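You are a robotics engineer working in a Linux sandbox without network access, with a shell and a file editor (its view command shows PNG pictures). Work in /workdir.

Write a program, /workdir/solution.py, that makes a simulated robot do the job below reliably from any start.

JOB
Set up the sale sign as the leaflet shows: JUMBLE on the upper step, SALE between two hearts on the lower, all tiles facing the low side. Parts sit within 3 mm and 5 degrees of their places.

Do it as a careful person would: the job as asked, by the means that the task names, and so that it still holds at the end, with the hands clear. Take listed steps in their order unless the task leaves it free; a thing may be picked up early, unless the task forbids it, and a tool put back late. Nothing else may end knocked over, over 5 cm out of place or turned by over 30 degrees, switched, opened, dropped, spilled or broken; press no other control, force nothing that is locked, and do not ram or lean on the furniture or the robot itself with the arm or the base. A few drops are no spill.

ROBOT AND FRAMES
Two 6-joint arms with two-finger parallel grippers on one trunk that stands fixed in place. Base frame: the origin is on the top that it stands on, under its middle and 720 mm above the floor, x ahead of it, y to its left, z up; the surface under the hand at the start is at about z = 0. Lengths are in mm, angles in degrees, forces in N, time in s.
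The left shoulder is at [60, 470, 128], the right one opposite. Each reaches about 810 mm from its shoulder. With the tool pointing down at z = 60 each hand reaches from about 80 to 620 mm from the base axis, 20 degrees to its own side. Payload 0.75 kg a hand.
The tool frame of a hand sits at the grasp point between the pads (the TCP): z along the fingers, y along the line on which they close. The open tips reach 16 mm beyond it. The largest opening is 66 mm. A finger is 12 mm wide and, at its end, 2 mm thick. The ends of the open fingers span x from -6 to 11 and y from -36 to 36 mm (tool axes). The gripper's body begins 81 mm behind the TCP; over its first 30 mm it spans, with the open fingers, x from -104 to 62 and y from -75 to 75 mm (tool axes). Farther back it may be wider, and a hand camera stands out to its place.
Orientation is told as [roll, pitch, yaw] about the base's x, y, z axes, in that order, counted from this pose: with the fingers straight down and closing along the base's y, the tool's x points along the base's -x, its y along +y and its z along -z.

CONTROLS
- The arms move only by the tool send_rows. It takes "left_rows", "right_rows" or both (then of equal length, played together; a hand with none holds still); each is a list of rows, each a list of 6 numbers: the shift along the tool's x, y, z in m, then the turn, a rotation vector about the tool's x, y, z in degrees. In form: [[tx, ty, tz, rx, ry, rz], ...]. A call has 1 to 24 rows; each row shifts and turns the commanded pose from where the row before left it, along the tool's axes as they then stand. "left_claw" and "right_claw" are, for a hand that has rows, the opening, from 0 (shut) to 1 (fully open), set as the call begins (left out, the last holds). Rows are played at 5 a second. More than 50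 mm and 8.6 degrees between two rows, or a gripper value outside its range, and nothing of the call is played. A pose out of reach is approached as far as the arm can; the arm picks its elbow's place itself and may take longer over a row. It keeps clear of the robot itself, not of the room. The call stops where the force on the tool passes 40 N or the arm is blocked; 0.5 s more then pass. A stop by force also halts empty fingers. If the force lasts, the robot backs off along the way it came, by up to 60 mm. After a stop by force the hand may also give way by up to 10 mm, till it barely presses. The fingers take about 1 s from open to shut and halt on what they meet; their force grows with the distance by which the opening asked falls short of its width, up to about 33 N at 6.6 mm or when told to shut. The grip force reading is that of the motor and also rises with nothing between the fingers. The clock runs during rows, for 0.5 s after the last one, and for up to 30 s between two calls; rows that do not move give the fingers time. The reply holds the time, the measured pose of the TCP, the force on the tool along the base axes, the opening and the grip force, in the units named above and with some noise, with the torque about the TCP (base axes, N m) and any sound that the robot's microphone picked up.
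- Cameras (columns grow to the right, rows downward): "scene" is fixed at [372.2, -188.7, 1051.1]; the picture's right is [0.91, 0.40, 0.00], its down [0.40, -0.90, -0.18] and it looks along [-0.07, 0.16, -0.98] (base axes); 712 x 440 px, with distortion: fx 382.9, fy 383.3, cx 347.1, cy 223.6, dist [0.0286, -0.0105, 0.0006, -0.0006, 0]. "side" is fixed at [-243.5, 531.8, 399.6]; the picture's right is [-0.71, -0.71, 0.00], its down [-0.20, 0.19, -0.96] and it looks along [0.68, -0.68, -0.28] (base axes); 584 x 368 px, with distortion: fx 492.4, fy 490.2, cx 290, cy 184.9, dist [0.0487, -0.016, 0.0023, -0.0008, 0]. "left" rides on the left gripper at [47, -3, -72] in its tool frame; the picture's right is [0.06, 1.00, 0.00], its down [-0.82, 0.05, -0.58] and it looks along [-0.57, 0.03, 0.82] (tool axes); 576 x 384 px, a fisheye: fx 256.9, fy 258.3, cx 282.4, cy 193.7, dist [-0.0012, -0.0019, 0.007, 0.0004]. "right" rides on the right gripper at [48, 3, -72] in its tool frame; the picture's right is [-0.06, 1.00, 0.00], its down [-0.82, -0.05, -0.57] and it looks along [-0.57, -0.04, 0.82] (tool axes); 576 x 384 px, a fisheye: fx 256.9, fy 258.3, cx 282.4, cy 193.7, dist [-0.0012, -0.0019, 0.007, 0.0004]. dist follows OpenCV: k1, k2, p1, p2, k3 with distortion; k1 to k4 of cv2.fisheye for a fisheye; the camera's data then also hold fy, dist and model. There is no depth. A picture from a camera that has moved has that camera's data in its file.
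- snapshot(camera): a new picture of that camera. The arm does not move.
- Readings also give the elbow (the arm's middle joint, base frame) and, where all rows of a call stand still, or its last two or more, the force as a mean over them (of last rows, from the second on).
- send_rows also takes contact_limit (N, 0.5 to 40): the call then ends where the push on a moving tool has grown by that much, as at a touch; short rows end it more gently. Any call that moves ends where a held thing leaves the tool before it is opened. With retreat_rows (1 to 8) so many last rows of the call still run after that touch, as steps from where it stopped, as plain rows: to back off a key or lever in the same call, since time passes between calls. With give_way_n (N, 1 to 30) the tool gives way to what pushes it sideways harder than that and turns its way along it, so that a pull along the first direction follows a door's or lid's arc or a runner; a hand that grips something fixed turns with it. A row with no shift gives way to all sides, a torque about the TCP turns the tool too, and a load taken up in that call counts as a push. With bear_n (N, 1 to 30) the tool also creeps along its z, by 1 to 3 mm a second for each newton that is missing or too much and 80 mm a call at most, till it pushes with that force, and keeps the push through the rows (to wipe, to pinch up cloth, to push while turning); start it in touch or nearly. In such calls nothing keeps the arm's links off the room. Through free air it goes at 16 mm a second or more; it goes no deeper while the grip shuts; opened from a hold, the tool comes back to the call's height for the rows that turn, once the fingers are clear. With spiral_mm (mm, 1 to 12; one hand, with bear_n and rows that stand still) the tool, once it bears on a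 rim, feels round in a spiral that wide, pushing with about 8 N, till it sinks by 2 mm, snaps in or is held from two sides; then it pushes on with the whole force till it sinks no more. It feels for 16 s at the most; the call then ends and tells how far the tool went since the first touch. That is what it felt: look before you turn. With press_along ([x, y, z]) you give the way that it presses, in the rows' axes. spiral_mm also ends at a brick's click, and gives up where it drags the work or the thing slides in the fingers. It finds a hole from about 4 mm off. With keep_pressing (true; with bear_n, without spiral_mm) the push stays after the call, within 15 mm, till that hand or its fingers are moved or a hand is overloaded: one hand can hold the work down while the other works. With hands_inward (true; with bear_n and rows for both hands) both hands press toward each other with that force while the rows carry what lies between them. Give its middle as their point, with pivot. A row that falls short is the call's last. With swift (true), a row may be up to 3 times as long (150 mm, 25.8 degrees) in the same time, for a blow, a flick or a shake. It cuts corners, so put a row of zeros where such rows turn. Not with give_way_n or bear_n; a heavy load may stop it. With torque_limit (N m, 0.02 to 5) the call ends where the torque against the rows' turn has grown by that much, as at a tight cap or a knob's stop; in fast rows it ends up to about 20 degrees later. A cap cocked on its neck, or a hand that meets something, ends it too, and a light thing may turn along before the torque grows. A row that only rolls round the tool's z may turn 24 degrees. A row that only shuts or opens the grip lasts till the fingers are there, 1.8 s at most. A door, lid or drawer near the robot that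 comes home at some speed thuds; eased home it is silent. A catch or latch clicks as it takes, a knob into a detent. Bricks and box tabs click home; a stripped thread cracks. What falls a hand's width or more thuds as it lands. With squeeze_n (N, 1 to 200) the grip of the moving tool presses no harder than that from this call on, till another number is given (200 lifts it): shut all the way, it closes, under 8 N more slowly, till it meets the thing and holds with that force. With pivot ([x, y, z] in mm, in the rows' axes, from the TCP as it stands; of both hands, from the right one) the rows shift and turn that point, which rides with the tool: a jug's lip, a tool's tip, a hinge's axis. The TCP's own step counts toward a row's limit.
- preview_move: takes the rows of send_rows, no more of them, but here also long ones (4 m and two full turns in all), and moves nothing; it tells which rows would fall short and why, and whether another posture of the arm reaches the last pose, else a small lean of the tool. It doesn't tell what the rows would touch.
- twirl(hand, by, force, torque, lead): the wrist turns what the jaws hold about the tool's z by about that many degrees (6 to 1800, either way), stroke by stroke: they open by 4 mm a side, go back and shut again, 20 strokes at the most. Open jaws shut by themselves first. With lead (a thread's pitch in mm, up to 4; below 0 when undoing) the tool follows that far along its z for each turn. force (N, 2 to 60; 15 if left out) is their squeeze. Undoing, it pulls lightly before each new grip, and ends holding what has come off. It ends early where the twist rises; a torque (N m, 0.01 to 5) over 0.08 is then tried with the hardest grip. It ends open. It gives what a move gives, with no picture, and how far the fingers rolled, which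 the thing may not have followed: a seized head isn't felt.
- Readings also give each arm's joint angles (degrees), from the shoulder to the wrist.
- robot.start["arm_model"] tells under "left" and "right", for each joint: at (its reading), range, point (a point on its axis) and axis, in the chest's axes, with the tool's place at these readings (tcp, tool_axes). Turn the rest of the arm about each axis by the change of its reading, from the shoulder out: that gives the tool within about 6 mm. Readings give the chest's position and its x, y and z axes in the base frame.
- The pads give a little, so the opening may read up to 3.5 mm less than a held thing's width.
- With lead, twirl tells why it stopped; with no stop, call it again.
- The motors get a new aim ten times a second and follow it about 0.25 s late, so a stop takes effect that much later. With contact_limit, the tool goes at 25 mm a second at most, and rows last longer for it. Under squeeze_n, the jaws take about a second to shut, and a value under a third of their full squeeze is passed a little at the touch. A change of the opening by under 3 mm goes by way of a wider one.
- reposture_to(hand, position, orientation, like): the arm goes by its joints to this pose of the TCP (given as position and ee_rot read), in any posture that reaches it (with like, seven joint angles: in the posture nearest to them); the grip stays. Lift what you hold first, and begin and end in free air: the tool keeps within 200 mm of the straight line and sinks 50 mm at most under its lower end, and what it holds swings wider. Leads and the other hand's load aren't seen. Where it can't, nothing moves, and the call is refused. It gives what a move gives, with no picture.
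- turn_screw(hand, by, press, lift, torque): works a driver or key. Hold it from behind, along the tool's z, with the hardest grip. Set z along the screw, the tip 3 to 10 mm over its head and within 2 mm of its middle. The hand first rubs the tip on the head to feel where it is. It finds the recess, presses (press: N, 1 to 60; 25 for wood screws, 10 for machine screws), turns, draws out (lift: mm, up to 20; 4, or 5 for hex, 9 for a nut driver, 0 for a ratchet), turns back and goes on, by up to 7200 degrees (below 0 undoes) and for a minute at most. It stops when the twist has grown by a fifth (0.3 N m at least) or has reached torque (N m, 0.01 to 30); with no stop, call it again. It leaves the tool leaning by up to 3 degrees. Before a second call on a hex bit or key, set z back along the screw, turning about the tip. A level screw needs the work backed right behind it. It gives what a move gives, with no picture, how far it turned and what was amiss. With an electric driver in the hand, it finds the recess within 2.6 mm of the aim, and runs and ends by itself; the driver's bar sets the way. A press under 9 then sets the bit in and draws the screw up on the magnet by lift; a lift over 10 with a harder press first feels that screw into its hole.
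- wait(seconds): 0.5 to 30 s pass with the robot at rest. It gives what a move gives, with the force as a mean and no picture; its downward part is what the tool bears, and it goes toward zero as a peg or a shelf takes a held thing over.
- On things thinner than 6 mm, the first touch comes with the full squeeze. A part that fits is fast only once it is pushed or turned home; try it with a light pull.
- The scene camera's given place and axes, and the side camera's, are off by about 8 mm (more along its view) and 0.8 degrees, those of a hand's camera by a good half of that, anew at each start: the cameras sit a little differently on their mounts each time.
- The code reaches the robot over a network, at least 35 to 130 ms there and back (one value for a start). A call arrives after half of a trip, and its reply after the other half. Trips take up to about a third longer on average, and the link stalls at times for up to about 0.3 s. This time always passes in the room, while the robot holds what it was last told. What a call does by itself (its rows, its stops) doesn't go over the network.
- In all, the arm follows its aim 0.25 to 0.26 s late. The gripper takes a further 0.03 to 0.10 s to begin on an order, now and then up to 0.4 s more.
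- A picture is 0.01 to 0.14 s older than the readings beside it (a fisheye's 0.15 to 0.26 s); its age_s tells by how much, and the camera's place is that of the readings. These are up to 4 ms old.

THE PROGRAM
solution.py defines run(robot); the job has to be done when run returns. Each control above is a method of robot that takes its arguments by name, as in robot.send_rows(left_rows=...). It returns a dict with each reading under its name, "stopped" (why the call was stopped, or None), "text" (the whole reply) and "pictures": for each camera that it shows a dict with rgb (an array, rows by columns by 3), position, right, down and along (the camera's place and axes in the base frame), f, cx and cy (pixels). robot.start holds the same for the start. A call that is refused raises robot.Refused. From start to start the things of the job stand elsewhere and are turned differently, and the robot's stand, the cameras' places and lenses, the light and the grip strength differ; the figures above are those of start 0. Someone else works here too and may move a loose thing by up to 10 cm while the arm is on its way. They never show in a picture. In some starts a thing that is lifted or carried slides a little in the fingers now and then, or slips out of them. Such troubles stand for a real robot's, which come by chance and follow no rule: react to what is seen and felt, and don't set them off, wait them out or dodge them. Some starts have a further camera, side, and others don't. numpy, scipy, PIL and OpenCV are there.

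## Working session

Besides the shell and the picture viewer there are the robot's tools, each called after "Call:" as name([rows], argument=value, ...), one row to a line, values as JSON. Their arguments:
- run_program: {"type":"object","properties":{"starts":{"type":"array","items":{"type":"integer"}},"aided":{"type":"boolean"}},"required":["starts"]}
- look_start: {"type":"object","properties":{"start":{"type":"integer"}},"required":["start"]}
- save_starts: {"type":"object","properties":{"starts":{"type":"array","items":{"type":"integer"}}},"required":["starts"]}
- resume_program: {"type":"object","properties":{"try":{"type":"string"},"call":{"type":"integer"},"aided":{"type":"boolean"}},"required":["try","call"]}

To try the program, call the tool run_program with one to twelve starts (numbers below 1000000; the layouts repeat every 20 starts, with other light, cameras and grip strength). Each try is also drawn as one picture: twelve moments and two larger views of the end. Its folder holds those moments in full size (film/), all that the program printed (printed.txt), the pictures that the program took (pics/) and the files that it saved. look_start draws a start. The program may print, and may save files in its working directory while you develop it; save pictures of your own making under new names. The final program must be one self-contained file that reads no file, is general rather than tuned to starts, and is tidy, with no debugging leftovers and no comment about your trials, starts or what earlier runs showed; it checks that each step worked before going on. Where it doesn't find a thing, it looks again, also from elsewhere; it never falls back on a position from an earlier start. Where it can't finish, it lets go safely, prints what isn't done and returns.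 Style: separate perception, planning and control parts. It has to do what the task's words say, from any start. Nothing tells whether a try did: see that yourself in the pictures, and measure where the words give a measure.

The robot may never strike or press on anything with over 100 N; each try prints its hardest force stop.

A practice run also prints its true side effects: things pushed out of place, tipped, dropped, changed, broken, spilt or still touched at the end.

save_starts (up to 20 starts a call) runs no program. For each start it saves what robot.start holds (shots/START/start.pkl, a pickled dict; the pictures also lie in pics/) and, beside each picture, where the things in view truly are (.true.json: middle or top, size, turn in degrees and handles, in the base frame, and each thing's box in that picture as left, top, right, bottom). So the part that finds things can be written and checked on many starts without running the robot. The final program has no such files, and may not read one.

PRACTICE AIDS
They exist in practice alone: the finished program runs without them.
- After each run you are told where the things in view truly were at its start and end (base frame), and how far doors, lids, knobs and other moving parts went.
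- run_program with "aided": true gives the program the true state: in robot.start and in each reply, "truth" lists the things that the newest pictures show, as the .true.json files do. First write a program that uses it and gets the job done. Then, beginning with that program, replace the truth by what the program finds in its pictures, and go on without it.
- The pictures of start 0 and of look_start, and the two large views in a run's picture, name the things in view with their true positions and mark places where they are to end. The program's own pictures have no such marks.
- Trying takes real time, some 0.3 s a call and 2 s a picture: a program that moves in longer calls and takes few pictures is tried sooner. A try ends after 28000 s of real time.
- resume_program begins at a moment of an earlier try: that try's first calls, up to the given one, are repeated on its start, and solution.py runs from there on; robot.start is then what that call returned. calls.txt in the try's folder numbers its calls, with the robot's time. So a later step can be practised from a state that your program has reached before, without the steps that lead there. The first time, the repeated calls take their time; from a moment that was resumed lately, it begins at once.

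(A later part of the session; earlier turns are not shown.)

```bash
cd /workdir && cat src/00_head.py src/10_geometry.py src/20_model.py src/30_vision.py
```

```text
"""Sets up the JUMBLE SALE sign: twelve tiles go into the pockets of a stepped stand.

The arms' readings are off by millimetres and degrees, so every grasp and every insertion is
aimed by the hand camera, which sees tile, fingers and pocket in one picture.

Parts: geometry, things and arm model, perception, planning, control, the job.
Lengths are in mm, angles in degrees; poses are 4 x 4 matrices.
"""
import itertools
from dataclasses import dataclass, field, replace

import cv2
import numpy as np
from scipy.optimize import least_squares
from scipy.spatial.transform import Rotation


# ======================================================================================
# Geometry
# ======================================================================================

inverse = np.linalg.inv


def frame(position=(0, 0, 0), rotation=np.eye(3)):
    """Pose(s) from position(s) and rotation matrices."""
    position, rotation = np.asarray(position, float), np.asarray(rotation, float)
    pose = np.zeros(np.broadcast_shapes(position.shape[:-1], rotation.shape[:-2]) + (4, 4))
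    pose[..., :3, :3], pose[..., :3, 3], pose[..., 3, 3] = rotation, position, 1
    return pose


def turn(axis, angle):
    """Rotation matrices about the x (0), y (1) or z (2) axis."""
    angle = np.radians(angle)
    i, j = (axis + 1) % 3, (axis + 2) % 3
    matrix = np.zeros(np.shape(angle) + (3, 3))
    matrix[..., axis, axis] = 1
    matrix[..., i, i] = matrix[..., j, j] = np.cos(angle)
    matrix[..., j, i], matrix[..., i, j] = np.sin(angle), -np.sin(angle)
    return matrix


def twist(vector):
    """Pose(s) from a shift and a rotation vector."""
    vector = np.asarray(vector, float)
    return frame(vector[..., :3], Rotation.from_rotvec(vector[..., 3:], degrees=True).as_matrix())


def untwist(pose):
    rotation = Rotation.from_matrix(pose[..., :3, :3]).as_rotvec(degrees=True)
    return np.concatenate([pose[..., :3, 3], rotation], -1)


def place(pose, points):
    """The points (n x 3), carried by the pose(s)."""
    return points @ np.swapaxes(pose[..., :3, :3], -1, -2) + pose[..., None, :3, 3]


def raised(pose, height):
    return frame((0, 0, height)) @ pose


def unit(vectors):
    return vectors / (np.linalg.norm(vectors, axis=-1, keepdims=True) + 1e-9)


def distance(first, second):
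    return float(np.linalg.norm(first[:3, 3] - second[:3, 3]))


def angle_between(first, second):
    return float(np.linalg.norm(untwist(inverse(first) @ second)[3:]))


def heading(vector):
    return float(np.degrees(np.arctan2(vector[1], vector[0])))


@dataclass
class Box:
    pose: np.ndarray
    half: np.ndarray

    def clearance(self, points):
        """Distance of each point from the box; negative inside."""
        beyond = np.abs(place(inverse(self.pose), points)) - self.half
        return np.linalg.norm(np.maximum(beyond, 0), axis=-1) + np.minimum(beyond.max(-1), 0)

    def hides(self, eye, points, margin=0.0):
        """Which of the points the box, grown by the margin, hides from the eye."""
        into_box = inverse(self.pose)
        start = place(into_box, eye[None])
        run = place(into_box, points) - start
        run = np.where(np.abs(run) < 1e-9, 1e-9, run)
        near, far = (-self.half - margin - start) / run, (self.half + margin - start) / run
        enter, leave = np.minimum(near, far).max(-1), np.maximum(near, far).min(-1)
        return (enter < leave) & (enter < 1) & (leave > 0)


def hidden_by(boxes, eye, points, margin=0.0):
    return np.any([np.zeros(len(points), bool), *(box.hides(eye, points, margin) for box in boxes)], 0)


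# ======================================================================================
# The things and the arms
# ======================================================================================

BOARD_TOP = 12.0
BOARD_HALF = np.array([190.0, 380.0])

# A tile's axes: x from its face to its back, y to the reader's left, z to its top.
TILE_HALF = np.array([9.0, 21.0, 30.0])

# The stand's axes: x from the low side to the high side, y to the reader's left, z = 0 on the table.
STAND_HALF = np.array([47.3, 154.0])
RISER_X = 7.9
POCKET_PITCH = 48.0
POCKET_HALF_WIDTH = 21.7
POCKET_DEPTH = 14.0


@dataclass(frozen=True)
class Step:
    name: str
    pocket_x: float
    pocket_half_thickness: float
    top: float
    from_x: float
    to_x: float


UPPER = Step("upper", 27.5, 10.2, 90.0, RISER_X, STAND_HALF[0])
LOWER = Step("lower", -28.6, 9.75, 39.9, -STAND_HALF[0], RISER_X)


@dataclass(frozen=True)
class Pocket:
    step: Step
    index: int
    letter: str
    colour: str

    def __str__(self):
        return f"{self.letter} in pocket {self.index + 1} of the {self.step.name} step"

    @property
    def mouth(self):
        """The middle of the opening, in the stand's frame."""
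        return np.array([self.step.pocket_x, (2.5 - self.index) * POCKET_PITCH, self.step.top])

    @property
    def seat(self):
        """The pose of a tile that is home, in the stand's frame."""
        return frame(self.mouth + [0, 0, TILE_HALF[2] - POCKET_DEPTH])


COLOUR_OF = {"J": "red", "U": "orange", "M": "yellow", "B": "green", "L": "blue", "E": "purple",
             "S": "teal", "A": "pink", "heart": "white"}

# In the order of the leaflet's steps.
POCKETS = [Pocket(step, index, letter, COLOUR_OF[letter])
           for step, letters in ((UPPER, "JUMBLE"), (LOWER, ["heart", *"SALE", "heart"]))
           for index, letter in enumerate(letters)]


def stand_boxes(stand):
    return [Box(stand @ frame(((step.from_x + step.to_x) / 2, 0, (step.top + BOARD_TOP) / 2)),
                np.array([(step.to_x - step.from_x) / 2, STAND_HALF[1], (step.top - BOARD_TOP) / 2]))
            for step in (UPPER, LOWER)]


FULL_OPENING = 66.0
TOOL_DOWN = np.diag([-1.0, 1.0, -1.0])
MOUNT_SPREAD = np.array([3, 3, 6, 0.8, 0.8, 0.8])     # of a hand camera's given pose, in its own axes

# The lines of a finger that the hand camera sees against the background, in tool axes with y
# counted outward from the jaw: start, end, and the way into the finger.
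FINGER_LINES = np.array([[[8.68, 2.57, 16.0], [14.97, 15.57, -15.0], [-1, 0, -1]],
                         [[8.0, -0.24, 16.88], [-1.0, 0.02, 16.7], [0, 1, 0]],
                         [[-1.54, 0.04, 16.0], [-16.26, 4.03, -25.0], [0, 1, 0]]])


# A finger's cross sections: z, x from, x to, thickness. Then the gripper's body: lower and upper corners.
FINGER_SECTIONS = np.array([[-81, -32, 32, 25], [-55, -30, 38, 25], [-35, -22, 25, 22], [-15, -13, 15, 15.6],
                            [16.5, -1.5, 8.7, 2.6]])
HAND_BLOCKS = np.array([[[-32, -75, -111], [32, 75, -81]], [[30, -20, -100], [66, 20, -58]],
                        [[-104, -38, -125], [-30, 38, -84]], [[-50, -50, -230], [50, 50, -111]]])


def surface_points(low, high, spacing=15):
    """Points on the faces of a box."""
    axes = [np.linspace(a, b, int(np.ceil((b - a) / spacing)) + 1) for a, b in zip(low, high)]
    grid = np.stack(np.meshgrid(*axes), -1).reshape(-1, 3)
    return grid[(np.isclose(grid, low) | np.isclose(grid, high)).any(1)]


BODY_POINTS = np.vstack([surface_points(low, high, 18 if high[2] > -100 else 40) for low, high in HAND_BLOCKS])
TILE_POINTS = surface_points(-TILE_HALF, TILE_HALF, 12)


def hand_points(opening):
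    """Points on the outside of the gripper, in tool axes."""
    points = [BODY_POINTS]
    for z in np.linspace(FINGER_SECTIONS[0, 0], FINGER_SECTIONS[-1, 0], 12):
        start, end, thickness = (np.interp(z, FINGER_SECTIONS[:, 0], column) for column in FINGER_SECTIONS.T[1:])
        across = [side * (opening / 2 + out) for side in (-1, 1) for out in (0, thickness)]
        points.append(list(itertools.product(np.linspace(start, end, 2 + int((end - start) / 20)), across, [z])))
    return np.vstack(points)


def tool_reading(reply, hand):
    rotation = Rotation.from_euler("xyz", reply[f"{hand}_ee_rot"], degrees=True).as_matrix()
    return frame(reply[f"{hand}_position"], rotation @ TOOL_DOWN)


class Kinematics:
    """The arm as its readings tell it: six joints, the last three meeting in the wrist."""

    def __init__(self, start, hand):
        model = start["arm_model"][hand]
        shoulder, elbow, wrist = (np.array(model["point"][i]) for i in (1, 3, 5))
        self.shoulder = shoulder + start["chest position"]
        self.sense = float(np.sign(model["axis"][0][2]))
        self.limits = np.delete(model["range"], 2, axis=0)
        at = np.delete(model["at"], 2)
        self.upper_arm = (turn(2, self.sense * at[0]) @ turn(1, at[1])).T @ (elbow - shoulder) * [1, 0, 1]
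        self.forearm = np.linalg.norm(wrist - elbow)
        self.hand = np.linalg.norm(model["tcp"] - wrist)

    def tool(self, joints):
        q = np.moveaxis(np.asarray(joints, float), -1, 0)
        swing = turn(2, self.sense * q[0])
        forearm = swing @ turn(1, q[1] + q[2])
        tool = forearm @ turn(2, self.sense * q[3]) @ turn(1, q[4]) @ turn(2, self.sense * q[5])
        elbow = self.shoulder + swing @ turn(1, q[1]) @ self.upper_arm
        return frame(elbow + forearm[..., 2] * self.forearm + tool[..., 2] * self.hand, tool)

    def joints(self, tool):
        """Elbow-up joint angles for the pose(s); NaN where the wrist is out of reach."""
        wrist = tool[..., :3, 3] - tool[..., :3, 2] * self.hand - self.shoulder
        span, upper, fore = np.linalg.norm(wrist, axis=-1), np.linalg.norm(self.upper_arm), self.forearm
        with np.errstate(invalid="ignore"):
            lean = np.degrees(np.arccos(wrist[..., 2] / span))
            at_shoulder = np.degrees(np.arccos((upper ** 2 + span ** 2 - fore ** 2) / (2 * upper * span)))
            at_wrist = np.degrees(np.arccos((fore ** 2 + span ** 2 - upper ** 2) / (2 * fore * span)))
        swing = np.degrees(np.arctan2(wrist[..., 1], wrist[..., 0]))
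        shoulder = lean - at_shoulder - heading(self.upper_arm[[2, 0]])
        rest = np.swapaxes(turn(2, swing) @ turn(1, lean + at_wrist), -1, -2) @ tool[..., :3, :3]
        roll = np.degrees(np.arctan2(rest[..., 1, 2], rest[..., 0, 2]))
        bend = np.degrees(np.arccos(np.clip(rest[..., 2, 2], -1, 1)))
        spin = np.degrees(np.arctan2(rest[..., 2, 1], -rest[..., 2, 0]))
        return np.stack([self.sense * swing, shoulder, lean + at_wrist - shoulder,
                         self.sense * roll, bend, self.sense * spin], -1)


class Calibration:
    """Where tool and camera truly are at given joint readings, learnt from what the camera sees.

    The unknowns are the joints' zero errors, the pose of the arm's foot, the camera's mount, and
    how far the anchor (the stand, where it was first seen) is shifted and turned on the table.
    """

    PRIOR = np.array([2, 1.5, 1.5, 4, 2.5, 2.5, 6, 6, 5, 0.8, 1.0, 1.5, *MOUNT_SPREAD, 8, 8, 3])
    MODEL_NOISE = np.array([0.4, 0.4, 0.4, 0.1, 0.1, 0.1])

    def __init__(self, kinematics, given_mount):
        self.kinematics, self.given_mount = kinematics, given_mount
        self.foot = frame(kinematics.shoulder * [1, 1, 0])
        self.anchor = frame((350, 0, 0))
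        self.sightings = []
        self.mount_sighting = None
        self.adopt(np.zeros(len(self.PRIOR)))
        self.covariance = np.diag(self.PRIOR ** 2)

    def adopt(self, unknowns):
        self.unknowns = unknowns
        self.zero_errors, self.base, self.mount = self.unpack(unknowns)

    def unpack(self, unknowns):
        slip = self.anchor @ frame((*unknowns[18:20], 0), turn(2, unknowns[20])) @ inverse(self.anchor)
        return (unknowns[:6], slip @ self.foot @ twist(unknowns[6:12]) @ inverse(self.foot),
                self.given_mount @ twist(unknowns[12:18]))

    def tool(self, joints):
        return self.base @ self.kinematics.tool(joints + self.zero_errors)

    def camera(self, joints, unknowns=None):
        zero_errors, base, mount = self.unpack(self.unknowns if unknowns is None else unknowns)
        return base @ self.kinematics.tool(joints + zero_errors) @ mount

    def joints(self, tool):
        return self.kinematics.joints(inverse(self.base) @ tool) - self.zero_errors

    def camera_covariance(self, joints):
        """Of the camera's pose, in its own axes."""
        back = inverse(self.camera(joints))
        slopes = np.array([untwist(back @ self.camera(joints, self.unknowns + 0.01 * step)) / 0.01
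                           for step in np.eye(len(self.PRIOR))]).T
        return slopes @ self.covariance @ slopes.T + np.diag(self.MODEL_NOISE ** 2)

    def learn_mount(self, mount, covariance):
        self.mount_sighting = (inverse(mount), self.weights(covariance))
        self.solve()

    def learn_camera(self, joints, camera, covariance):
        weights = self.weights(covariance + np.diag(self.MODEL_NOISE ** 2))
        self.sightings.append((joints, inverse(camera), weights))
        self.solve()

    @staticmethod
    def weights(covariance):
        return inverse(np.linalg.cholesky(covariance))

    def solve(self):
        if self.sightings:
            joints, seen, weights = (np.array(column) for column in zip(*self.sightings))

        def misfit(unknowns):
            parts = [unknowns / self.PRIOR]
            if self.mount_sighting:
                parts.append(self.mount_sighting[1] @ untwist(self.mount_sighting[0] @ self.unpack(unknowns)[2]))
            if self.sightings:
                errors = untwist(seen @ self.camera(joints, unknowns))
                parts.append((weights @ errors[..., None]).ravel())
            return np.concatenate(parts)

        result = least_squares(misfit, self.unknowns, loss="soft_l1", f_scale=2.5, xtol=1e-4, max_nfev=12)
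        self.adopt(result.x)
        self.covariance = inverse(result.jac.T @ result.jac + np.diag(0.01 / self.PRIOR ** 2))

# ======================================================================================
# Perception: pictures and fitting a model's edges to them
# ======================================================================================

def sample(image, pixels):
    """The image at the pixels (... x 2), interpolated; zero outside of it."""
    flat = pixels.reshape(-1, 2).astype(np.float32)
    padded = np.zeros((len(flat) // 1000 * 1000 + 1000, 2), np.float32)
    padded[:len(flat)] = flat
    values = cv2.remap(image, padded.reshape(-1, 1000, 2), None, cv2.INTER_LINEAR, borderValue=0)
    return values.reshape(-1, *image.shape[2:])[:len(flat)].reshape(*pixels.shape[:-1], *image.shape[2:])


def blurred(image, sigma):
    return cv2.GaussianBlur(image, (0, 0), sigma)


class Picture:
    """One picture, with its lens and the best known pose of its camera."""

    FISHEYE_FIELD = 1.09

    def __init__(self, data):
        self.rgb = np.asarray(data["rgb"], np.float32)
        axes = np.array([data["right"], data["down"], data["along"]], float).T
        self.pose = frame(data["position"], Rotation.from_matrix(axes).as_matrix())
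        self.joints = None      # of the arm that carries the camera
        self.stand = None       # the stand's pose as this picture shows it, if it does
        self.focal = np.array([data["f"], data.get("fy", data["f"])], float)
        self.centre = np.array([data["cx"], data["cy"]], float)
        self.lens = np.zeros(5)
        self.lens[:len(data.get("dist", ()))] = data.get("dist", ())
        self.fisheye = data.get("model") == "fisheye"
        self.clear = np.zeros(self.rgb.shape[:2], np.float32)
        self.clear[2:-2, 2:-2] = 1
        if self.fisheye:
            self.clear[np.linalg.norm((self.grid() - self.centre) / self.focal, axis=-1) > self.FISHEYE_FIELD] = 0

    @property
    def eye(self):
        return self.pose[:3, 3]

    def grid(self):
        rows, columns = np.indices(self.rgb.shape[:2])
        return np.stack([columns, rows], -1).astype(np.float32)

    def project(self, points):
        """Pixels of points that are given in the camera's axes."""
        k, x, y, z = self.lens, points[..., 0], points[..., 1], points[..., 2]
        if self.fisheye:
            radius = np.hypot(x, y) + 1e-9
            angle = np.arctan2(radius, z)
            square = np.minimum(angle * angle, 2.0)
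            scale = angle * (1 + square * (k[0] + square * (k[1] + square * (k[2] + square * k[3])))) / radius
            return points[..., :2] * scale[..., None] * self.focal + self.centre
        x, y = x / np.maximum(z, 1), y / np.maximum(z, 1)
        square = np.minimum(x * x + y * y, 2.0)
        scale = 1 + square * (k[0] + square * (k[1] + square * k[4]))
        return np.stack([x * scale + 2 * k[2] * x * y + k[3] * (square + 2 * x * x),
                         y * scale + k[2] * (square + 2 * y * y) + 2 * k[3] * x * y], -1) * self.focal + self.centre

    def pixels(self, points):
        """Pixels of points that are given in the world."""
        return self.project(place(inverse(self.pose), points))

    def ground(self, pixels, height):
        """The points at that height which the pixels show."""
        wanted = (pixels - self.centre) / self.focal
        aim = wanted.copy()
        for _ in range(5):
            angle = np.linalg.norm(aim, axis=-1, keepdims=True) + 1e-9
            forward = np.cos(angle) if self.fisheye else np.ones_like(angle)
            rays = np.concatenate([aim * np.sin(angle) / angle if self.fisheye else aim, forward], -1)
            aim = aim + wanted - (self.project(rays * 1000) - self.centre) / self.focal
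        rays = rays @ self.pose[:3, :3].T
        return self.eye + rays * (height - self.eye[2]) / np.minimum(rays[..., 2:], -0.02)

    def middle(self):
        """The point on the board round which a hand camera sees best."""
        return self.ground(self.centre[None] * [1, 0.6], BOARD_TOP + TILE_HALF[2])[0]

    def shows(self, points, boxes=(), margin=0.0):
        """Which points of the world are in the clear part of the picture and behind none of the boxes."""
        return (sample(self.clear, self.pixels(points)) > 0.99) & ~hidden_by(boxes, self.eye, points, margin)

    def mask_fingers(self, mount, opening):
        """Takes the fingers, and all that lies below them in the picture, out of the clear part."""
        fingers = np.zeros(self.clear.shape, np.uint8)
        outer, inner = FINGER_LINES[0, :2], FINGER_LINES[2, :2]
        along = np.linspace(0, 1, 8)[:, None]
        outline = np.vstack([outer[0] + (outer[1] - outer[0]) * along[::-1] * (1.1 + opening / 110),
                             inner[0] + (inner[1] - inner[0]) * along * 2.4])
        for side in (-1, 1):
            pixels = self.project(place(inverse(mount), (outline + [0, opening / 2, 0]) * [1, side, 1]))
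            border = self.centre[0] + side * 500
            closing = [[pixels[-1, 0], 900], [border, 900], [border, pixels[0, 1] + 10]]
            cv2.fillPoly(fingers, [np.round(np.vstack([pixels, closing])).astype(np.int32)], 1)
        self.clear[cv2.dilate(fingers, np.ones((7, 7), np.uint8)) > 0] = 0


@dataclass
class Edges:
    """Points on a model's edges. Where `brighter` is set, the side that `inward` points to is the brighter."""
    points: np.ndarray
    tangents: np.ndarray
    inward: np.ndarray
    brighter: np.ndarray

    @classmethod
    def along(cls, lines):
        """From lines (start, end, inward, brighter, number of points)."""
        rows = [(np.add(start, np.subtract(end, start) * (i + 1) / (count + 1)), unit(np.subtract(end, start)),
                 inward, brighter) for start, end, inward, brighter, count in lines for i in range(count)]
        return cls(*(np.array(column) for column in zip(*rows)))

    def only(self, chosen):
        return Edges(self.points[chosen], self.tangents[chosen], self.inward[chosen], self.brighter[chosen])


@dataclass
class Fit:
    pose: np.ndarray
    covariance: np.ndarray
    edges: Edges        # those in view
    hits: np.ndarray    # which of them lie on an edge of the picture

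    @property
    def matched(self):
        return int(self.hits.sum())

    @property
    def tried(self):
        return len(self.hits)

    @property
    def share(self):
        return self.matched / max(self.tried, 1)


def find_edges(picture, pose, edges, reach):
    """Looks across each model edge for the step in the picture: its pixel, the normal, and if it is there."""
    pixels = picture.project(place(pose, edges.points))
    tangents = unit(picture.project(place(pose, edges.points + edges.tangents)) - pixels)
    normals = tangents[:, ::-1] * [1, -1]
    inward = picture.project(place(pose, edges.points + edges.inward)) - pixels
    normals *= np.where((inward * normals).sum(1) < 0, -1, 1)[:, None]
    offsets = np.arange(-reach - 1.25, reach + 1.3, 0.5)
    across = pixels[:, None] + offsets[:, None] * normals[:, None]
    profile = np.mean([sample(picture.rgb, across + shift * tangents[:, None]) for shift in (-1.2, 0, 1.2)], 0)
    rise, offsets = profile[:, 3:] - profile[:, :-3], (offsets[3:] + offsets[:-3]) / 2
    strength = np.where(edges.brighter[:, None], rise.sum(2) / np.sqrt(3), np.linalg.norm(rise, axis=2))
    before, middle, after = strength[:, :-2], strength[:, 1:-1], strength[:, 2:]
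    peaks = np.where((middle >= before) & (middle >= after), middle, 0)
    best = np.argmax(peaks * np.exp(-0.5 * (offsets[1:-1] / reach) ** 2), axis=1)
    rows = np.arange(len(best))
    before, middle, after = before[rows, best], middle[rows, best], after[rows, best]
    offset = offsets[best + 1] + 0.25 * np.clip((before - after) / (before - 2 * middle + after - 1e-6), -1, 1)
    outside, inside = (profile[rows, best + shift].sum(1) + 10 for shift in (0, 5))
    offset += GLARE * np.tanh(3 * np.log(inside / outside))
    return pixels + offset[:, None] * normals, normals, peaks[rows, best] > FAINTEST_EDGE


GLARE = 0.27            # pixels by which a bright area seems to spread
FAINTEST_EDGE = 5.0     # grey levels
EDGE_NOISE = 0.9        # pixels; generous, since neighbouring points err alike


def fit_edges(picture, guess, edges_at, pivot, prior, reaches, expected=None):
    """Moves a model's pose (in the camera's axes) till its edges lie on those of the picture.

    edges_at(pose) gives the edges in view. The pose may differ from `expected` (else from the guess)
    by a twist in the pivot's frame with the covariance `prior`.
    """
    rest = inverse(pivot) @ (guess if expected is None else expected)
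    change = untwist(inverse(pivot) @ guess @ inverse(rest))
    stiffness = inverse(prior)
    information = np.zeros((6, 6))
    for reach in reaches:
        edges = edges_at(pivot @ twist(change) @ rest)
        hits = np.zeros(len(edges.points), bool)
        if len(hits) < 6:
            break
        targets, normals, found = find_edges(picture, pivot @ twist(change) @ rest, edges, reach)
        for tolerance in (reach / 2, reach / 3, reach / 4, reach / 4):
            poses = pivot @ twist(change + np.vstack([np.zeros(6), 0.01 * np.eye(6)])) @ rest
            gaps = ((picture.project(place(poses, edges.points)) - targets) * normals).sum(-1)
            slopes = (gaps[1:] - gaps[0]).T / 0.01
            weights = found / (1 + (gaps[0] / tolerance) ** 2) / EDGE_NOISE ** 2
            information = slopes.T @ (slopes * weights[:, None])
            change = change - np.linalg.solve(information + stiffness,
                                              slopes.T @ (weights * gaps[0]) + stiffness @ change)
        hits = found & (np.abs(gaps[0]) < 0.9)
    return Fit(pivot @ twist(change) @ rest, inverse(information + 1e-3 * stiffness), edges, hits)


def search(score, starts, spread, rounds=6, count=300):
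    """The best parameters near the starts (n x k), by random search that narrows round the leaders."""
    random = np.random.default_rng(0)
    tries = starts
    for _ in range(rounds):
        leaders = tries[np.argsort(-score(tries))[:12]]
        steps = random.normal(size=(count, len(spread))) @ spread
        tries = np.vstack([leaders, leaders[random.integers(0, len(leaders), count)] + steps])
        spread = spread * 0.62
    scores = score(tries)
    return tries[np.argmax(scores)], float(scores.max())


def see_mount(picture, given_mount, opening):
    """The camera's pose on the hand, from the outline of the open fingers; with its covariance."""
    edges = Edges.along([((start + [0, opening / 2, 0]) * [1, side, 1], (end + [0, opening / 2, 0]) * [1, side, 1],
                          -inward * [1, side, 1], True, count)
                         for side in (-1, 1) for (start, end, inward), count in zip(FINGER_LINES, (16, 4, 16))])
    shade = np.log(blurred(picture.rgb.max(2), 1.5) + 10)

    def score(changes):
        poses = twist(changes) @ inverse(given_mount)
        outside, inside = (sample(shade, picture.project(place(poses, edges.points + side * edges.inward)))
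                           for side in (1, -1))
        return np.tanh(2 * (outside - inside)).sum(-1)

    spread = np.diag(MOUNT_SPREAD)
    change, _ = search(score, np.random.default_rng(0).normal(size=(1500, 6)) @ spread, spread * 0.4)
    fit = fit_edges(picture, twist(change) @ inverse(given_mount), lambda pose: edges, np.eye(4), spread ** 2,
                    (4, 2, 2), expected=inverse(given_mount))
    return (inverse(fit.pose), fit.covariance) if fit.share > 0.6 else None
```

```bash
cd /workdir && cat src/35_stand.py src/37_tiles.py
```

```text
# ======================================================================================
# Perception: the board and the stand
# ======================================================================================

def plan_view(picture, image, height, scale=4.0):
    """The image as seen from straight above, for things at that height; and each cell's x, y."""
    cells = np.stack(np.meshgrid(np.arange(-100, 900, scale), np.arange(-800, 800, scale)), -1)
    pixels = picture.pixels(np.concatenate([cells, np.full_like(cells[..., :1], height)], -1))
    return sample(image * picture.clear, pixels), cells


def rectangle_response(view, half, yaw, rim, scale=4.0):
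    """Mean of the view within a rectangle about each cell, less its mean in a rim round that."""
    size = int((np.linalg.norm(half) + rim) / scale)
    offsets = np.stack(np.meshgrid(*[np.arange(-size, size + 1) * scale] * 2), -1)
    beyond = (np.abs(offsets @ turn(2, yaw)[:2, :2]) - half).max(-1)
    inside, round_it = beyond < 0, (beyond >= 0) & (beyond < rim)
    return cv2.filter2D(view, -1, inside / inside.sum() - round_it / round_it.sum(), borderType=cv2.BORDER_CONSTANT)


def colourfulness(picture):
    """+1 for wood and paint, -1 for the board's cream and for grey, 0 for what is too dark to tell."""
    rgb = blurred(picture.rgb, 1.0) + 5
    warmth, greenness = np.log(rgb[..., 0] / rgb[..., 2]), np.log(rgb[..., 1] ** 2 / rgb[..., 0] / rgb[..., 2])
    lit = (rgb.max(2) > 0.5 * np.median(rgb.max(2)[picture.clear > 0])) & (picture.clear > 0)
    chroma = np.hypot(warmth - np.percentile(warmth[lit], 15), greenness - np.median(greenness[lit]))
    return (np.clip((chroma - 0.25) / 0.12, -1, 1) * lit).astype(np.float32)


def rough_stand(picture):
    """The stand as a wooden oblong amid cream, to some 20 mm and up to half a turn; or None."""
    view, cells = plan_view(picture, colourfulness(picture), 55)
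    best = (0.4, None)
    for yaw in range(-90, 90, 3):
        response = rectangle_response(view, STAND_HALF + 4, yaw, 25)
        if response.max() > best[0]:
            best = (response.max(), frame((*cells.reshape(-1, 2)[response.argmax()], 0), turn(2, yaw)))
    return best[1]


def board_under(pictures, stand):
    """The pose of the board's middle, which lies square to the stand."""
    views = [plan_view(picture, -colourfulness(picture), BOARD_TOP) for picture in pictures]
    view, cells = np.clip(sum(view for view, _ in views), -1, 1), views[0][1]
    response = rectangle_response(view, BOARD_HALF, heading(stand[:, 0]), 20)
    off_stand = np.abs((cells - stand[:2, 3]) @ stand[:2, :2])
    response[(off_stand > BOARD_HALF - STAND_HALF).any(-1)] = -np.inf
    return frame((*cells.reshape(-1, 2)[response.argmax()], 0), stand[:3, :3])


def stand_edges(open_pockets):
    """The rims of the open pockets and the outer edges of both steps' tops."""
    lines = []
    for pocket in open_pockets:
        half = np.array([pocket.step.pocket_half_thickness, POCKET_HALF_WIDTH, 0])
        for side in (-1, 1):
            lines.append((pocket.mouth + half * [side, -1, 0], pocket.mouth + half * [side, 1, 0], (side, 0, 0), True, 13))
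            lines.append((pocket.mouth + half * [-1, side, 0], pocket.mouth + half * [1, side, 0], (0, side, 0), True, 7))
    end = STAND_HALF[1]
    for x, z, inward, brighter in ((UPPER.to_x, UPPER.top, -1, False), (RISER_X, UPPER.top, 1, True),
                                   (LOWER.from_x, LOWER.top, 1, False)):
        lines.append(((x, -end, z), (x, end, z), (inward, 0, 0), brighter, 90))
    for step, side in itertools.product((UPPER, LOWER), (-1, 1)):
        lines.append(((step.from_x, side * end, step.top), (step.to_x, side * end, step.top), (0, -side, 0), False, 20))
    return Edges.along(lines)


def see_stand(picture, stand, prior, open_pockets, boxes):
    """Fits the stand, expected at that pose, to the picture.

    prior is the covariance of the camera's pose relative to the stand; boxes may be in the way.
    The fit's pose is the stand's in the camera's axes.
    """
    edges = stand_edges(open_pockets)
    points = place(stand, edges.points)
    near_enough = np.arange(len(points)) * 0.618 % 1 < 130 / np.linalg.norm(points - picture.eye, axis=1)
    hidden = stand_boxes(stand)[0].hides(picture.eye, points, 1.5) & (edges.points[:, 2] < UPPER.top)
    edges = edges.only(near_enough & ~hidden)
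    expected = inverse(picture.pose) @ stand

    def in_view(pose):
        return edges.only(picture.shows(place(picture.pose @ pose, edges.points), boxes, 1.5))

    rims = edges.only(~hidden_by(boxes, picture.eye, place(stand, edges.points))).only(slice(None, None, 2))
    shade = np.log(blurred(picture.rgb, 1.2) + 8)
    shade = np.dstack([shade[..., 0], shade[..., 0] - shade[..., 2], picture.clear])

    def score(changes):
        poses = twist(changes) @ expected
        on, off = (sample(shade, picture.project(place(poses, rims.points + shift * rims.inward))) for shift in (2.2, -3))
        contrast = np.where(rims.brighter, on[..., 0] - off[..., 0], on[..., 1] - off[..., 1])
        surprise = (changes @ inverse(prior) * changes).sum(-1)
        return (np.tanh(2.5 * contrast) * on[..., 2] * off[..., 2]).sum(-1) - 0.15 * surprise

    spread = np.linalg.cholesky(prior).T
    count = 4000 if np.trace(prior[3:, 3:]) > 2 else 400
    change, _ = search(score, np.random.default_rng(0).normal(size=(count, 6)) @ spread * 1.2, spread * 0.4,
                       rounds=8 if count > 1000 else 3)
    return fit_edges(picture, twist(change) @ expected, in_view, np.eye(4), prior, (4, 3, 2, 2), expected=expected)


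def crosswise_hits(fit):
    """The hits among the edges that run across the stand: only these tell its place lengthwise."""
    return fit.hits[np.abs(fit.edges.tangents[:, 0]) > 0.5]


def is_stand(fit, share=0.55):
    crosswise = crosswise_hits(fit)
    return fit.matched > 40 and fit.share > share and (len(crosswise) < 6 or crosswise.mean() > 0.5)


def is_no_stand(fit):
    """Whether the stand should show well and plainly isn't there."""
    crosswise = crosswise_hits(fit)
    return fit.tried > 60 and (fit.share < 0.33 or (len(crosswise) > 14 and crosswise.mean() < 0.25))


def slide_covariance(camera, stand, shift, angle):
    """What a slide of the stand on the board means for the camera's pose relative to it, in camera axes."""
    seen = inverse(camera) @ stand
    slides = untwist(seen @ twist(0.01 * np.eye(6)[[0, 1, 5]]) @ inverse(seen)) * 100 * [[shift], [shift], [angle]]
    return slides.T @ slides

# ======================================================================================
# Perception: the tiles
# ======================================================================================

# How a tile can rest: on its foot, on its narrow side, on its back, on its head.
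UPRIGHT, ON_SIDE, FLAT, HEAD_DOWN = np.eye(3), turn(0, 90), turn(1, 90), turn(0, 180)

# Colours as a share of the board's: the range on faces that look up, then on those that look sideways.
PAINTS = {
    "red": (((0.95, 0.33, 0.36), (1.05, 0.75, 0.85)), ((0.55, 0.14, 0.13), (0.55, 0.27, 0.27))),
    "orange": (((1.1, 0.6, 0.3), (1.15, 0.85, 0.7)), ((0.8, 0.41, 0.17), (0.8, 0.46, 0.25))),
    "yellow": (((1.12, 0.97, 0.35), (1.15, 1.05, 0.72)), ((0.75, 0.58, 0.18), (0.75, 0.63, 0.3))),
    "green": (((0.35, 0.75, 0.55), (0.7, 0.9, 0.85)), ((0.16, 0.35, 0.19), (0.26, 0.38, 0.28))),
    "blue": (((0.25, 0.48, 0.96), (0.7, 0.8, 1.1)), ((0.16, 0.3, 0.63), (0.36, 0.42, 0.6))),
    "purple": (((0.57, 0.43, 1.03), (0.85, 0.8, 1.12)), ((0.36, 0.24, 0.55), (0.42, 0.33, 0.5))),
    "teal": (((0.2, 0.8, 0.93), (0.6, 0.87, 1.0)), ((0.13, 0.42, 0.44), (0.29, 0.42, 0.4))),
    "pink": (((1.16, 0.78, 1.0), (1.16, 0.92, 1.1)), ((0.66, 0.36, 0.4), (0.66, 0.42, 0.5))),
    "white": (((1.05, 1.05, 1.05), (1.35, 1.42, 1.6)), ((0.6, 0.58, 0.57), (0.95, 0.97, 1.03))),
    "grey": (((0.65, 0.7, 0.81), (0.8, 0.85, 0.97)), ((0.42, 0.42, 0.45), (0.56, 0.59, 0.66))),
    "brown": (((0.55, 0.38, 0.3), (0.85, 0.8, 0.88)), ((0.33, 0.21, 0.15), (0.4, 0.3, 0.26))),
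    "board": (((0.65, 0.62, 0.58), (1.08, 1.08, 1.08)), ((0.55, 0.52, 0.47), (1.05, 1.05, 1.05))),
    "wood": (((0.75, 0.55, 0.35), (1.1, 0.92, 0.7)), ((0.4, 0.27, 0.15), (0.85, 0.68, 0.45))),
}
BACKGROUNDS = ("board", "wood")


@dataclass
class Sighting:
    """A tile as one picture shows it; its pose may be off by half a turn about any of its axes."""
    pose: np.ndarray
    quality: float
    precision: float
    colour_costs: dict
    face: float     # > 0: the face is on the pose's -x side; < 0: on its +x side
    top: float      # > 0: the glyph's head points along the pose's z

    @property
    def colour(self):
        return min(self.colour_costs, key=self.colour_costs.get)


def rest_height(rotation):
    return float(np.abs(rotation[2, :3]) @ TILE_HALF)


def resting(pose):
    """The way in which a tile at that pose rests."""
    return (FLAT, ON_SIDE, UPRIGHT)[np.abs(pose[2, :3]).argmax()]


def tile_edges():
    """The edges of a tile, and for each point the outward normals of the two faces that meet there."""
    lines, faces = [], []
    for axis, one, other in itertools.product(range(3), (-1, 1), (-1, 1)):
        normals = np.eye(3)[[(axis + 1) % 3, (axis + 2) % 3]] * [[one], [other]]
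        middle, run = normals.sum(0) * TILE_HALF, np.eye(3)[axis] * TILE_HALF
        count = int(4 + TILE_HALF[axis] / 3)
        lines.append((middle - run, middle + run, -normals.sum(0), False, count))
        faces += [normals] * count
    return Edges.along(lines), np.array(faces)


TILE_EDGES, TILE_EDGE_FACES = tile_edges()
ROUNDING = 1.1      # radius of a tile's edges


def rounded_edges(pose):
    """Where the edges of a tile at that pose (camera axes) seem to be, and how squarely their faces show."""
    sight = inverse(pose)[:3, 3] - TILE_EDGES.points
    facing = (TILE_EDGE_FACES * unit(sight)[:, None]).sum(-1)
    outward = -TILE_EDGES.inward
    grazed = unit(np.cross(sight, TILE_EDGES.tangents))
    grazed *= np.sign((grazed * outward).sum(1, keepdims=True))
    bulge = np.where(facing.min(1, keepdims=True) > 0, unit(outward), grazed)
    return replace(TILE_EDGES, points=TILE_EDGES.points + ROUNDING * (bulge - outward)), facing


def tile_edges_in_view(picture, pose, boxes):
    """The outline of a tile at that pose (camera axes), and the creases between faces that both show well."""
    edges, facing = rounded_edges(pose)
    breadth = facing * 2 * (np.abs(TILE_EDGE_FACES[:, ::-1]) @ TILE_HALF) * picture.focal[0] / np.linalg.norm(pose[:3, 3])
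    chosen = (facing.prod(1) < 0) | (breadth.min(1) > 3)
    return edges.only(chosen & picture.shows(place(picture.pose @ pose, edges.points), boxes, 1.0))


def fit_tile(picture, pose, spread, boxes, slack=2.5, axes=np.eye(3)):
    """Fits a tile near that pose (world); spread is its uncertainty along and about the axes, slack in mm."""
    back = inverse(picture.pose)
    reach = float(np.clip(slack * picture.focal[0] / distance(pose, picture.pose), 2.5, 14))
    fit = fit_edges(picture, back @ pose, lambda guess: tile_edges_in_view(picture, guess, boxes),
                    back @ frame(pose[:3, 3], axes), np.diag(np.square(spread)), (reach, max(reach / 2, 2.5), 2, 2))
    fit.pose = picture.pose @ fit.pose
    return fit


def face_points(axis, side, along_one, along_other):
    """A grid on a tile's face; the two ranges are shares of the half sizes along the following axes."""
    grid = np.stack(np.meshgrid(side, np.linspace(*along_one), np.linspace(*along_other)), -1).reshape(-1, 3)
    return np.roll(grid, axis, axis=1) * TILE_HALF


def tint(rgb):
    rgb = np.asarray(rgb) + 0.04
    return np.array([(rgb[0] - rgb[1]) / rgb.max(), ((rgb[0] + rgb[1]) / 2 - rgb[2]) / rgb.max(), 0.3 * np.log(rgb.max())])


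def colour_costs(picture, pose, white, boxes):
    """How ill each paint suits the faces in view."""
    eye = place(inverse(pose), picture.eye[None])[0]
    costs, total = dict.fromkeys(PAINTS, 0.0), 1e-6
    for axis in range(3):
        facing = (abs(eye[axis]) - TILE_HALF[axis]) / np.linalg.norm(eye)
        points = face_points(axis, np.sign(eye[axis]), (-0.7, 0.7, 6), (-0.7, 0.7, 8))
        if axis == 0:
            points = np.vstack([face_points(0, np.sign(eye[0]), (-0.82, 0.82, 2), (-0.7, 0.7, 8)),
                                face_points(0, np.sign(eye[0]), (-0.7, 0.7, 10), (-0.65, 0.65, 2))])
        points = place(pose, points)
        points = points[picture.shows(points, boxes, 1.0)]
        if facing < 0.12 or len(points) < 12:
            continue
        seen = tint(np.median(sample(picture.rgb, picture.pixels(points)), 0) / white)
        looks_up = abs(pose[2, axis]) > 0.7
        for name, ranges in PAINTS.items():
            start, end = (tint(rgb) for rgb in ranges[0 if looks_up else 1])
            along = np.clip((seen - start) @ (end - start) / ((end - start) @ (end - start)), 0, 1)
            gap = (seen - start - along * (end - start)) * [1, 1, 1 if looks_up else 0.5]
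            costs[name] += min(facing, 0.5) * np.log1p(gap @ gap / 0.06 ** 2)
        total += min(facing, 0.5)
    return {name: cost / total for name, cost in costs.items()} if total > 0.1 else None


def read_glyph(picture, pose, boxes):
    """Evidence for which broad side is the face and, if the face is in view, for which end is the top."""
    eye = place(inverse(pose), picture.eye[None])[0]
    side, reach = np.sign(eye[0]), np.linalg.norm(eye)
    breadth = (abs(eye[0]) - TILE_HALF[0]) / reach * picture.focal[0] / reach * 50
    if breadth < 9:
        return 0.0, 0.0

    def ink(low, high):
        points = place(pose, face_points(0, side, (-0.62, 0.62, 14), (low, high, 10)))
        seen = picture.shows(points, boxes, 1.5)
        if seen.mean() < 0.7:
            return np.nan
        rgb = sample(picture.rgb, picture.pixels(points[seen]))
        plane = np.c_[points[seen] - points.mean(0), np.ones(seen.sum())]
        unevenness = rgb - plane @ np.linalg.lstsq(plane, rgb, rcond=1e-6)[0]
        return np.sqrt((unevenness ** 2).sum(1).mean()) / (np.linalg.norm(rgb.mean(0)) + 25)

    middle, head, foot = ink(-0.35, 0.35), ink(0.42, 0.8), ink(-0.8, -0.42)
    if np.isnan(middle):
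        return 0.0, 0.0
    weight = min(breadth / 20, 2.0)
    written = float(np.clip(np.log(middle / 0.075) / 0.6, -1, 1))
    top = float(np.nan_to_num(np.clip(np.log(head / foot), -1, 1))) if written > 0.5 else 0.0
    return -side * written * weight, top * weight


def board_white(picture, board, boxes):
    """The board's colour in this picture."""
    grid = np.stack(np.meshgrid(np.linspace(-1, 1, 30), np.linspace(-1, 1, 60), 1), -1).reshape(-1, 3)
    points = place(board, grid * [*(BOARD_HALF - 10), BOARD_TOP])
    points = points[picture.shows(points, boxes, 4) & (np.linalg.norm(points - picture.eye, axis=1) < 450)]
    return np.median(sample(picture.rgb, picture.pixels(points)), 0) if len(points) > 30 else np.full(3, 190.0)


def tile_proposals(picture, centre, radius, rest, allowed, floor=BOARD_TOP, scale=1.5):
    """Poses at which the outline of a resting tile's upper face shows, the clearest first."""
    half = np.abs(rest) @ TILE_HALF
    size = int((radius + 40) / scale)
    steps = np.arange(-size, size + 1) * scale
    cells = np.stack(np.meshgrid(steps + centre[0], steps + centre[1], floor + 2 * half[2]), -1)[:, :, 0]
    pixels = picture.pixels(cells.reshape(-1, 3)).reshape(len(steps), len(steps), 2)
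    view = blurred(sample(blurred(picture.rgb, 0.6), pixels), 0.7)
    clear = cv2.erode(sample(picture.clear, pixels), np.ones((3, 3)))
    across, along = int(round(half[0] / scale)), int(round(half[1] / scale))
    best, best_yaw = np.zeros(clear.shape, np.float32), np.zeros(clear.shape)
    for yaw in np.arange(0, 180, 7.5):
        warp = cv2.getRotationMatrix2D((size, size), yaw, 1)
        turned, usable = (cv2.warpAffine(image, warp, clear.shape) for image in (view, clear))
        response = 0
        for axis, offset, kernel in ((1, across, (1, 2 * along - 3)), (0, along, (2 * across - 3, 1))):
            rise = cv2.blur(cv2.Sobel(turned, -1, axis, 1 - axis, ksize=1) * usable[..., None], kernel)
            rise = cv2.sqrt(cv2.transform(rise * rise, np.ones((1, 3), np.float32)))
            rise = rise / (rise + 14)
            response = response + (np.roll(rise, offset, axis) + np.roll(rise, -offset, axis)) / 4
        response = cv2.warpAffine(response, warp, clear.shape, flags=cv2.WARP_INVERSE_MAP | cv2.INTER_LINEAR)
        best_yaw[response > best] = yaw
        best = np.maximum(best, response)
    peaks = (best >= cv2.dilate(best, np.ones((7, 7)))) & (best > 0.25) & (clear > 0.5)
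    peaks &= np.linalg.norm(cells[..., :2] - centre[:2], axis=-1) < radius
    order = np.argsort(-best[peaks])
    middles, yaws = cells[peaks][order], best_yaw[peaks][order]
    return [frame(middle - [0, 0, half[2]], turn(2, yaw) @ rest)
            for middle, yaw, good in zip(middles, yaws, allowed(middles)) if good]


def sight_tile(picture, pose, white, boxes, colour=None):
    """Fits a tile near the pose and reads its colour and glyph; None if there is no tile.

    A tile whose colour is known may look duller than a new one has to, as in the hand's shadow.
    """
    fit = fit_tile(picture, pose, (8, 8, 2, 0.4, 0.4, 12), boxes)
    whole = len(tile_edges_in_view(picture, inverse(picture.pose) @ fit.pose, ()).points)
    if fit.tried < 30 or fit.tried < 0.6 * whole or fit.share < 0.55:
        return None
    costs = colour_costs(picture, fit.pose, white, boxes)
    if costs is None:
        return None
    paints = {name: cost for name, cost in costs.items() if name not in BACKGROUNDS}
    misfit, background = min(paints.values()), min(costs[name] for name in BACKGROUNDS)
    if colour:
        if paints[colour] > min(misfit, background) + (1.5 if fit.share > 0.7 else 0.6):
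            return None
    elif misfit > 2.8 or misfit > background + (-0.8 if misfit > 1.8 else 0.6 if fit.share > 0.8 else 0.1):
        return None
    daylight = np.clip((distance(fit.pose, picture.pose) - 130) / 80, 0.1, 1)
    paints = {name: cost * daylight for name, cost in paints.items()}
    precision = 1 / np.trace(fit.covariance[:2, :2])
    return Sighting(fit.pose, fit.share * min(1.0, fit.tried / 50), precision, paints, *read_glyph(picture, fit.pose, boxes))


def find_tiles(picture, centre, radius, board, fixed, rests=(UPRIGHT,), floor=BOARD_TOP):
    """The tiles that rest within the radius of a point; `fixed` are the boxes of the stand and its tiles."""
    white = board_white(picture, board, fixed)

    def allowed(points):
        on_board = (np.abs(place(inverse(board), points)[:, :2]) < BOARD_HALF + 5).all(1)
        free = np.all([box.clearance(points * [1, 1, 0] + [0, 0, 20]) > 6 for box in fixed], 0)
        return (on_board == (floor == BOARD_TOP)) & free & picture.shows(points, fixed)

    def behind(pose, others):
        return any(Box(other.pose, TILE_HALF).hides(picture.eye, raised(pose, rest_height(pose) - 3)[None, :3, 3], 1)[0]
                   or distance(pose, other.pose) < 17 for other in others)

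    candidates = []
    for rest in rests:
        sure = []
        for pose in tile_proposals(picture, centre, radius, rest, allowed, floor)[:int(12 + radius / 5)]:
            if not behind(pose, sure):
                sighting = sight_tile(picture, pose, white, [*fixed, *(Box(other.pose, TILE_HALF) for other in sure)])
                if sighting:
                    candidates.append(sighting)
                    if sighting.quality > 0.85:
                        sure.append(sighting)
    found = []
    for sighting in sorted(candidates, key=lambda candidate: -candidate.quality):
        if not behind(sighting.pose, found):
            found.append(sighting)
    for sighting in found:
        others = [Box(other.pose, TILE_HALF) for other in found if other is not sighting]
        sighting.face, sighting.top = read_glyph(picture, sighting.pose, [*fixed, *others])
    return found
```

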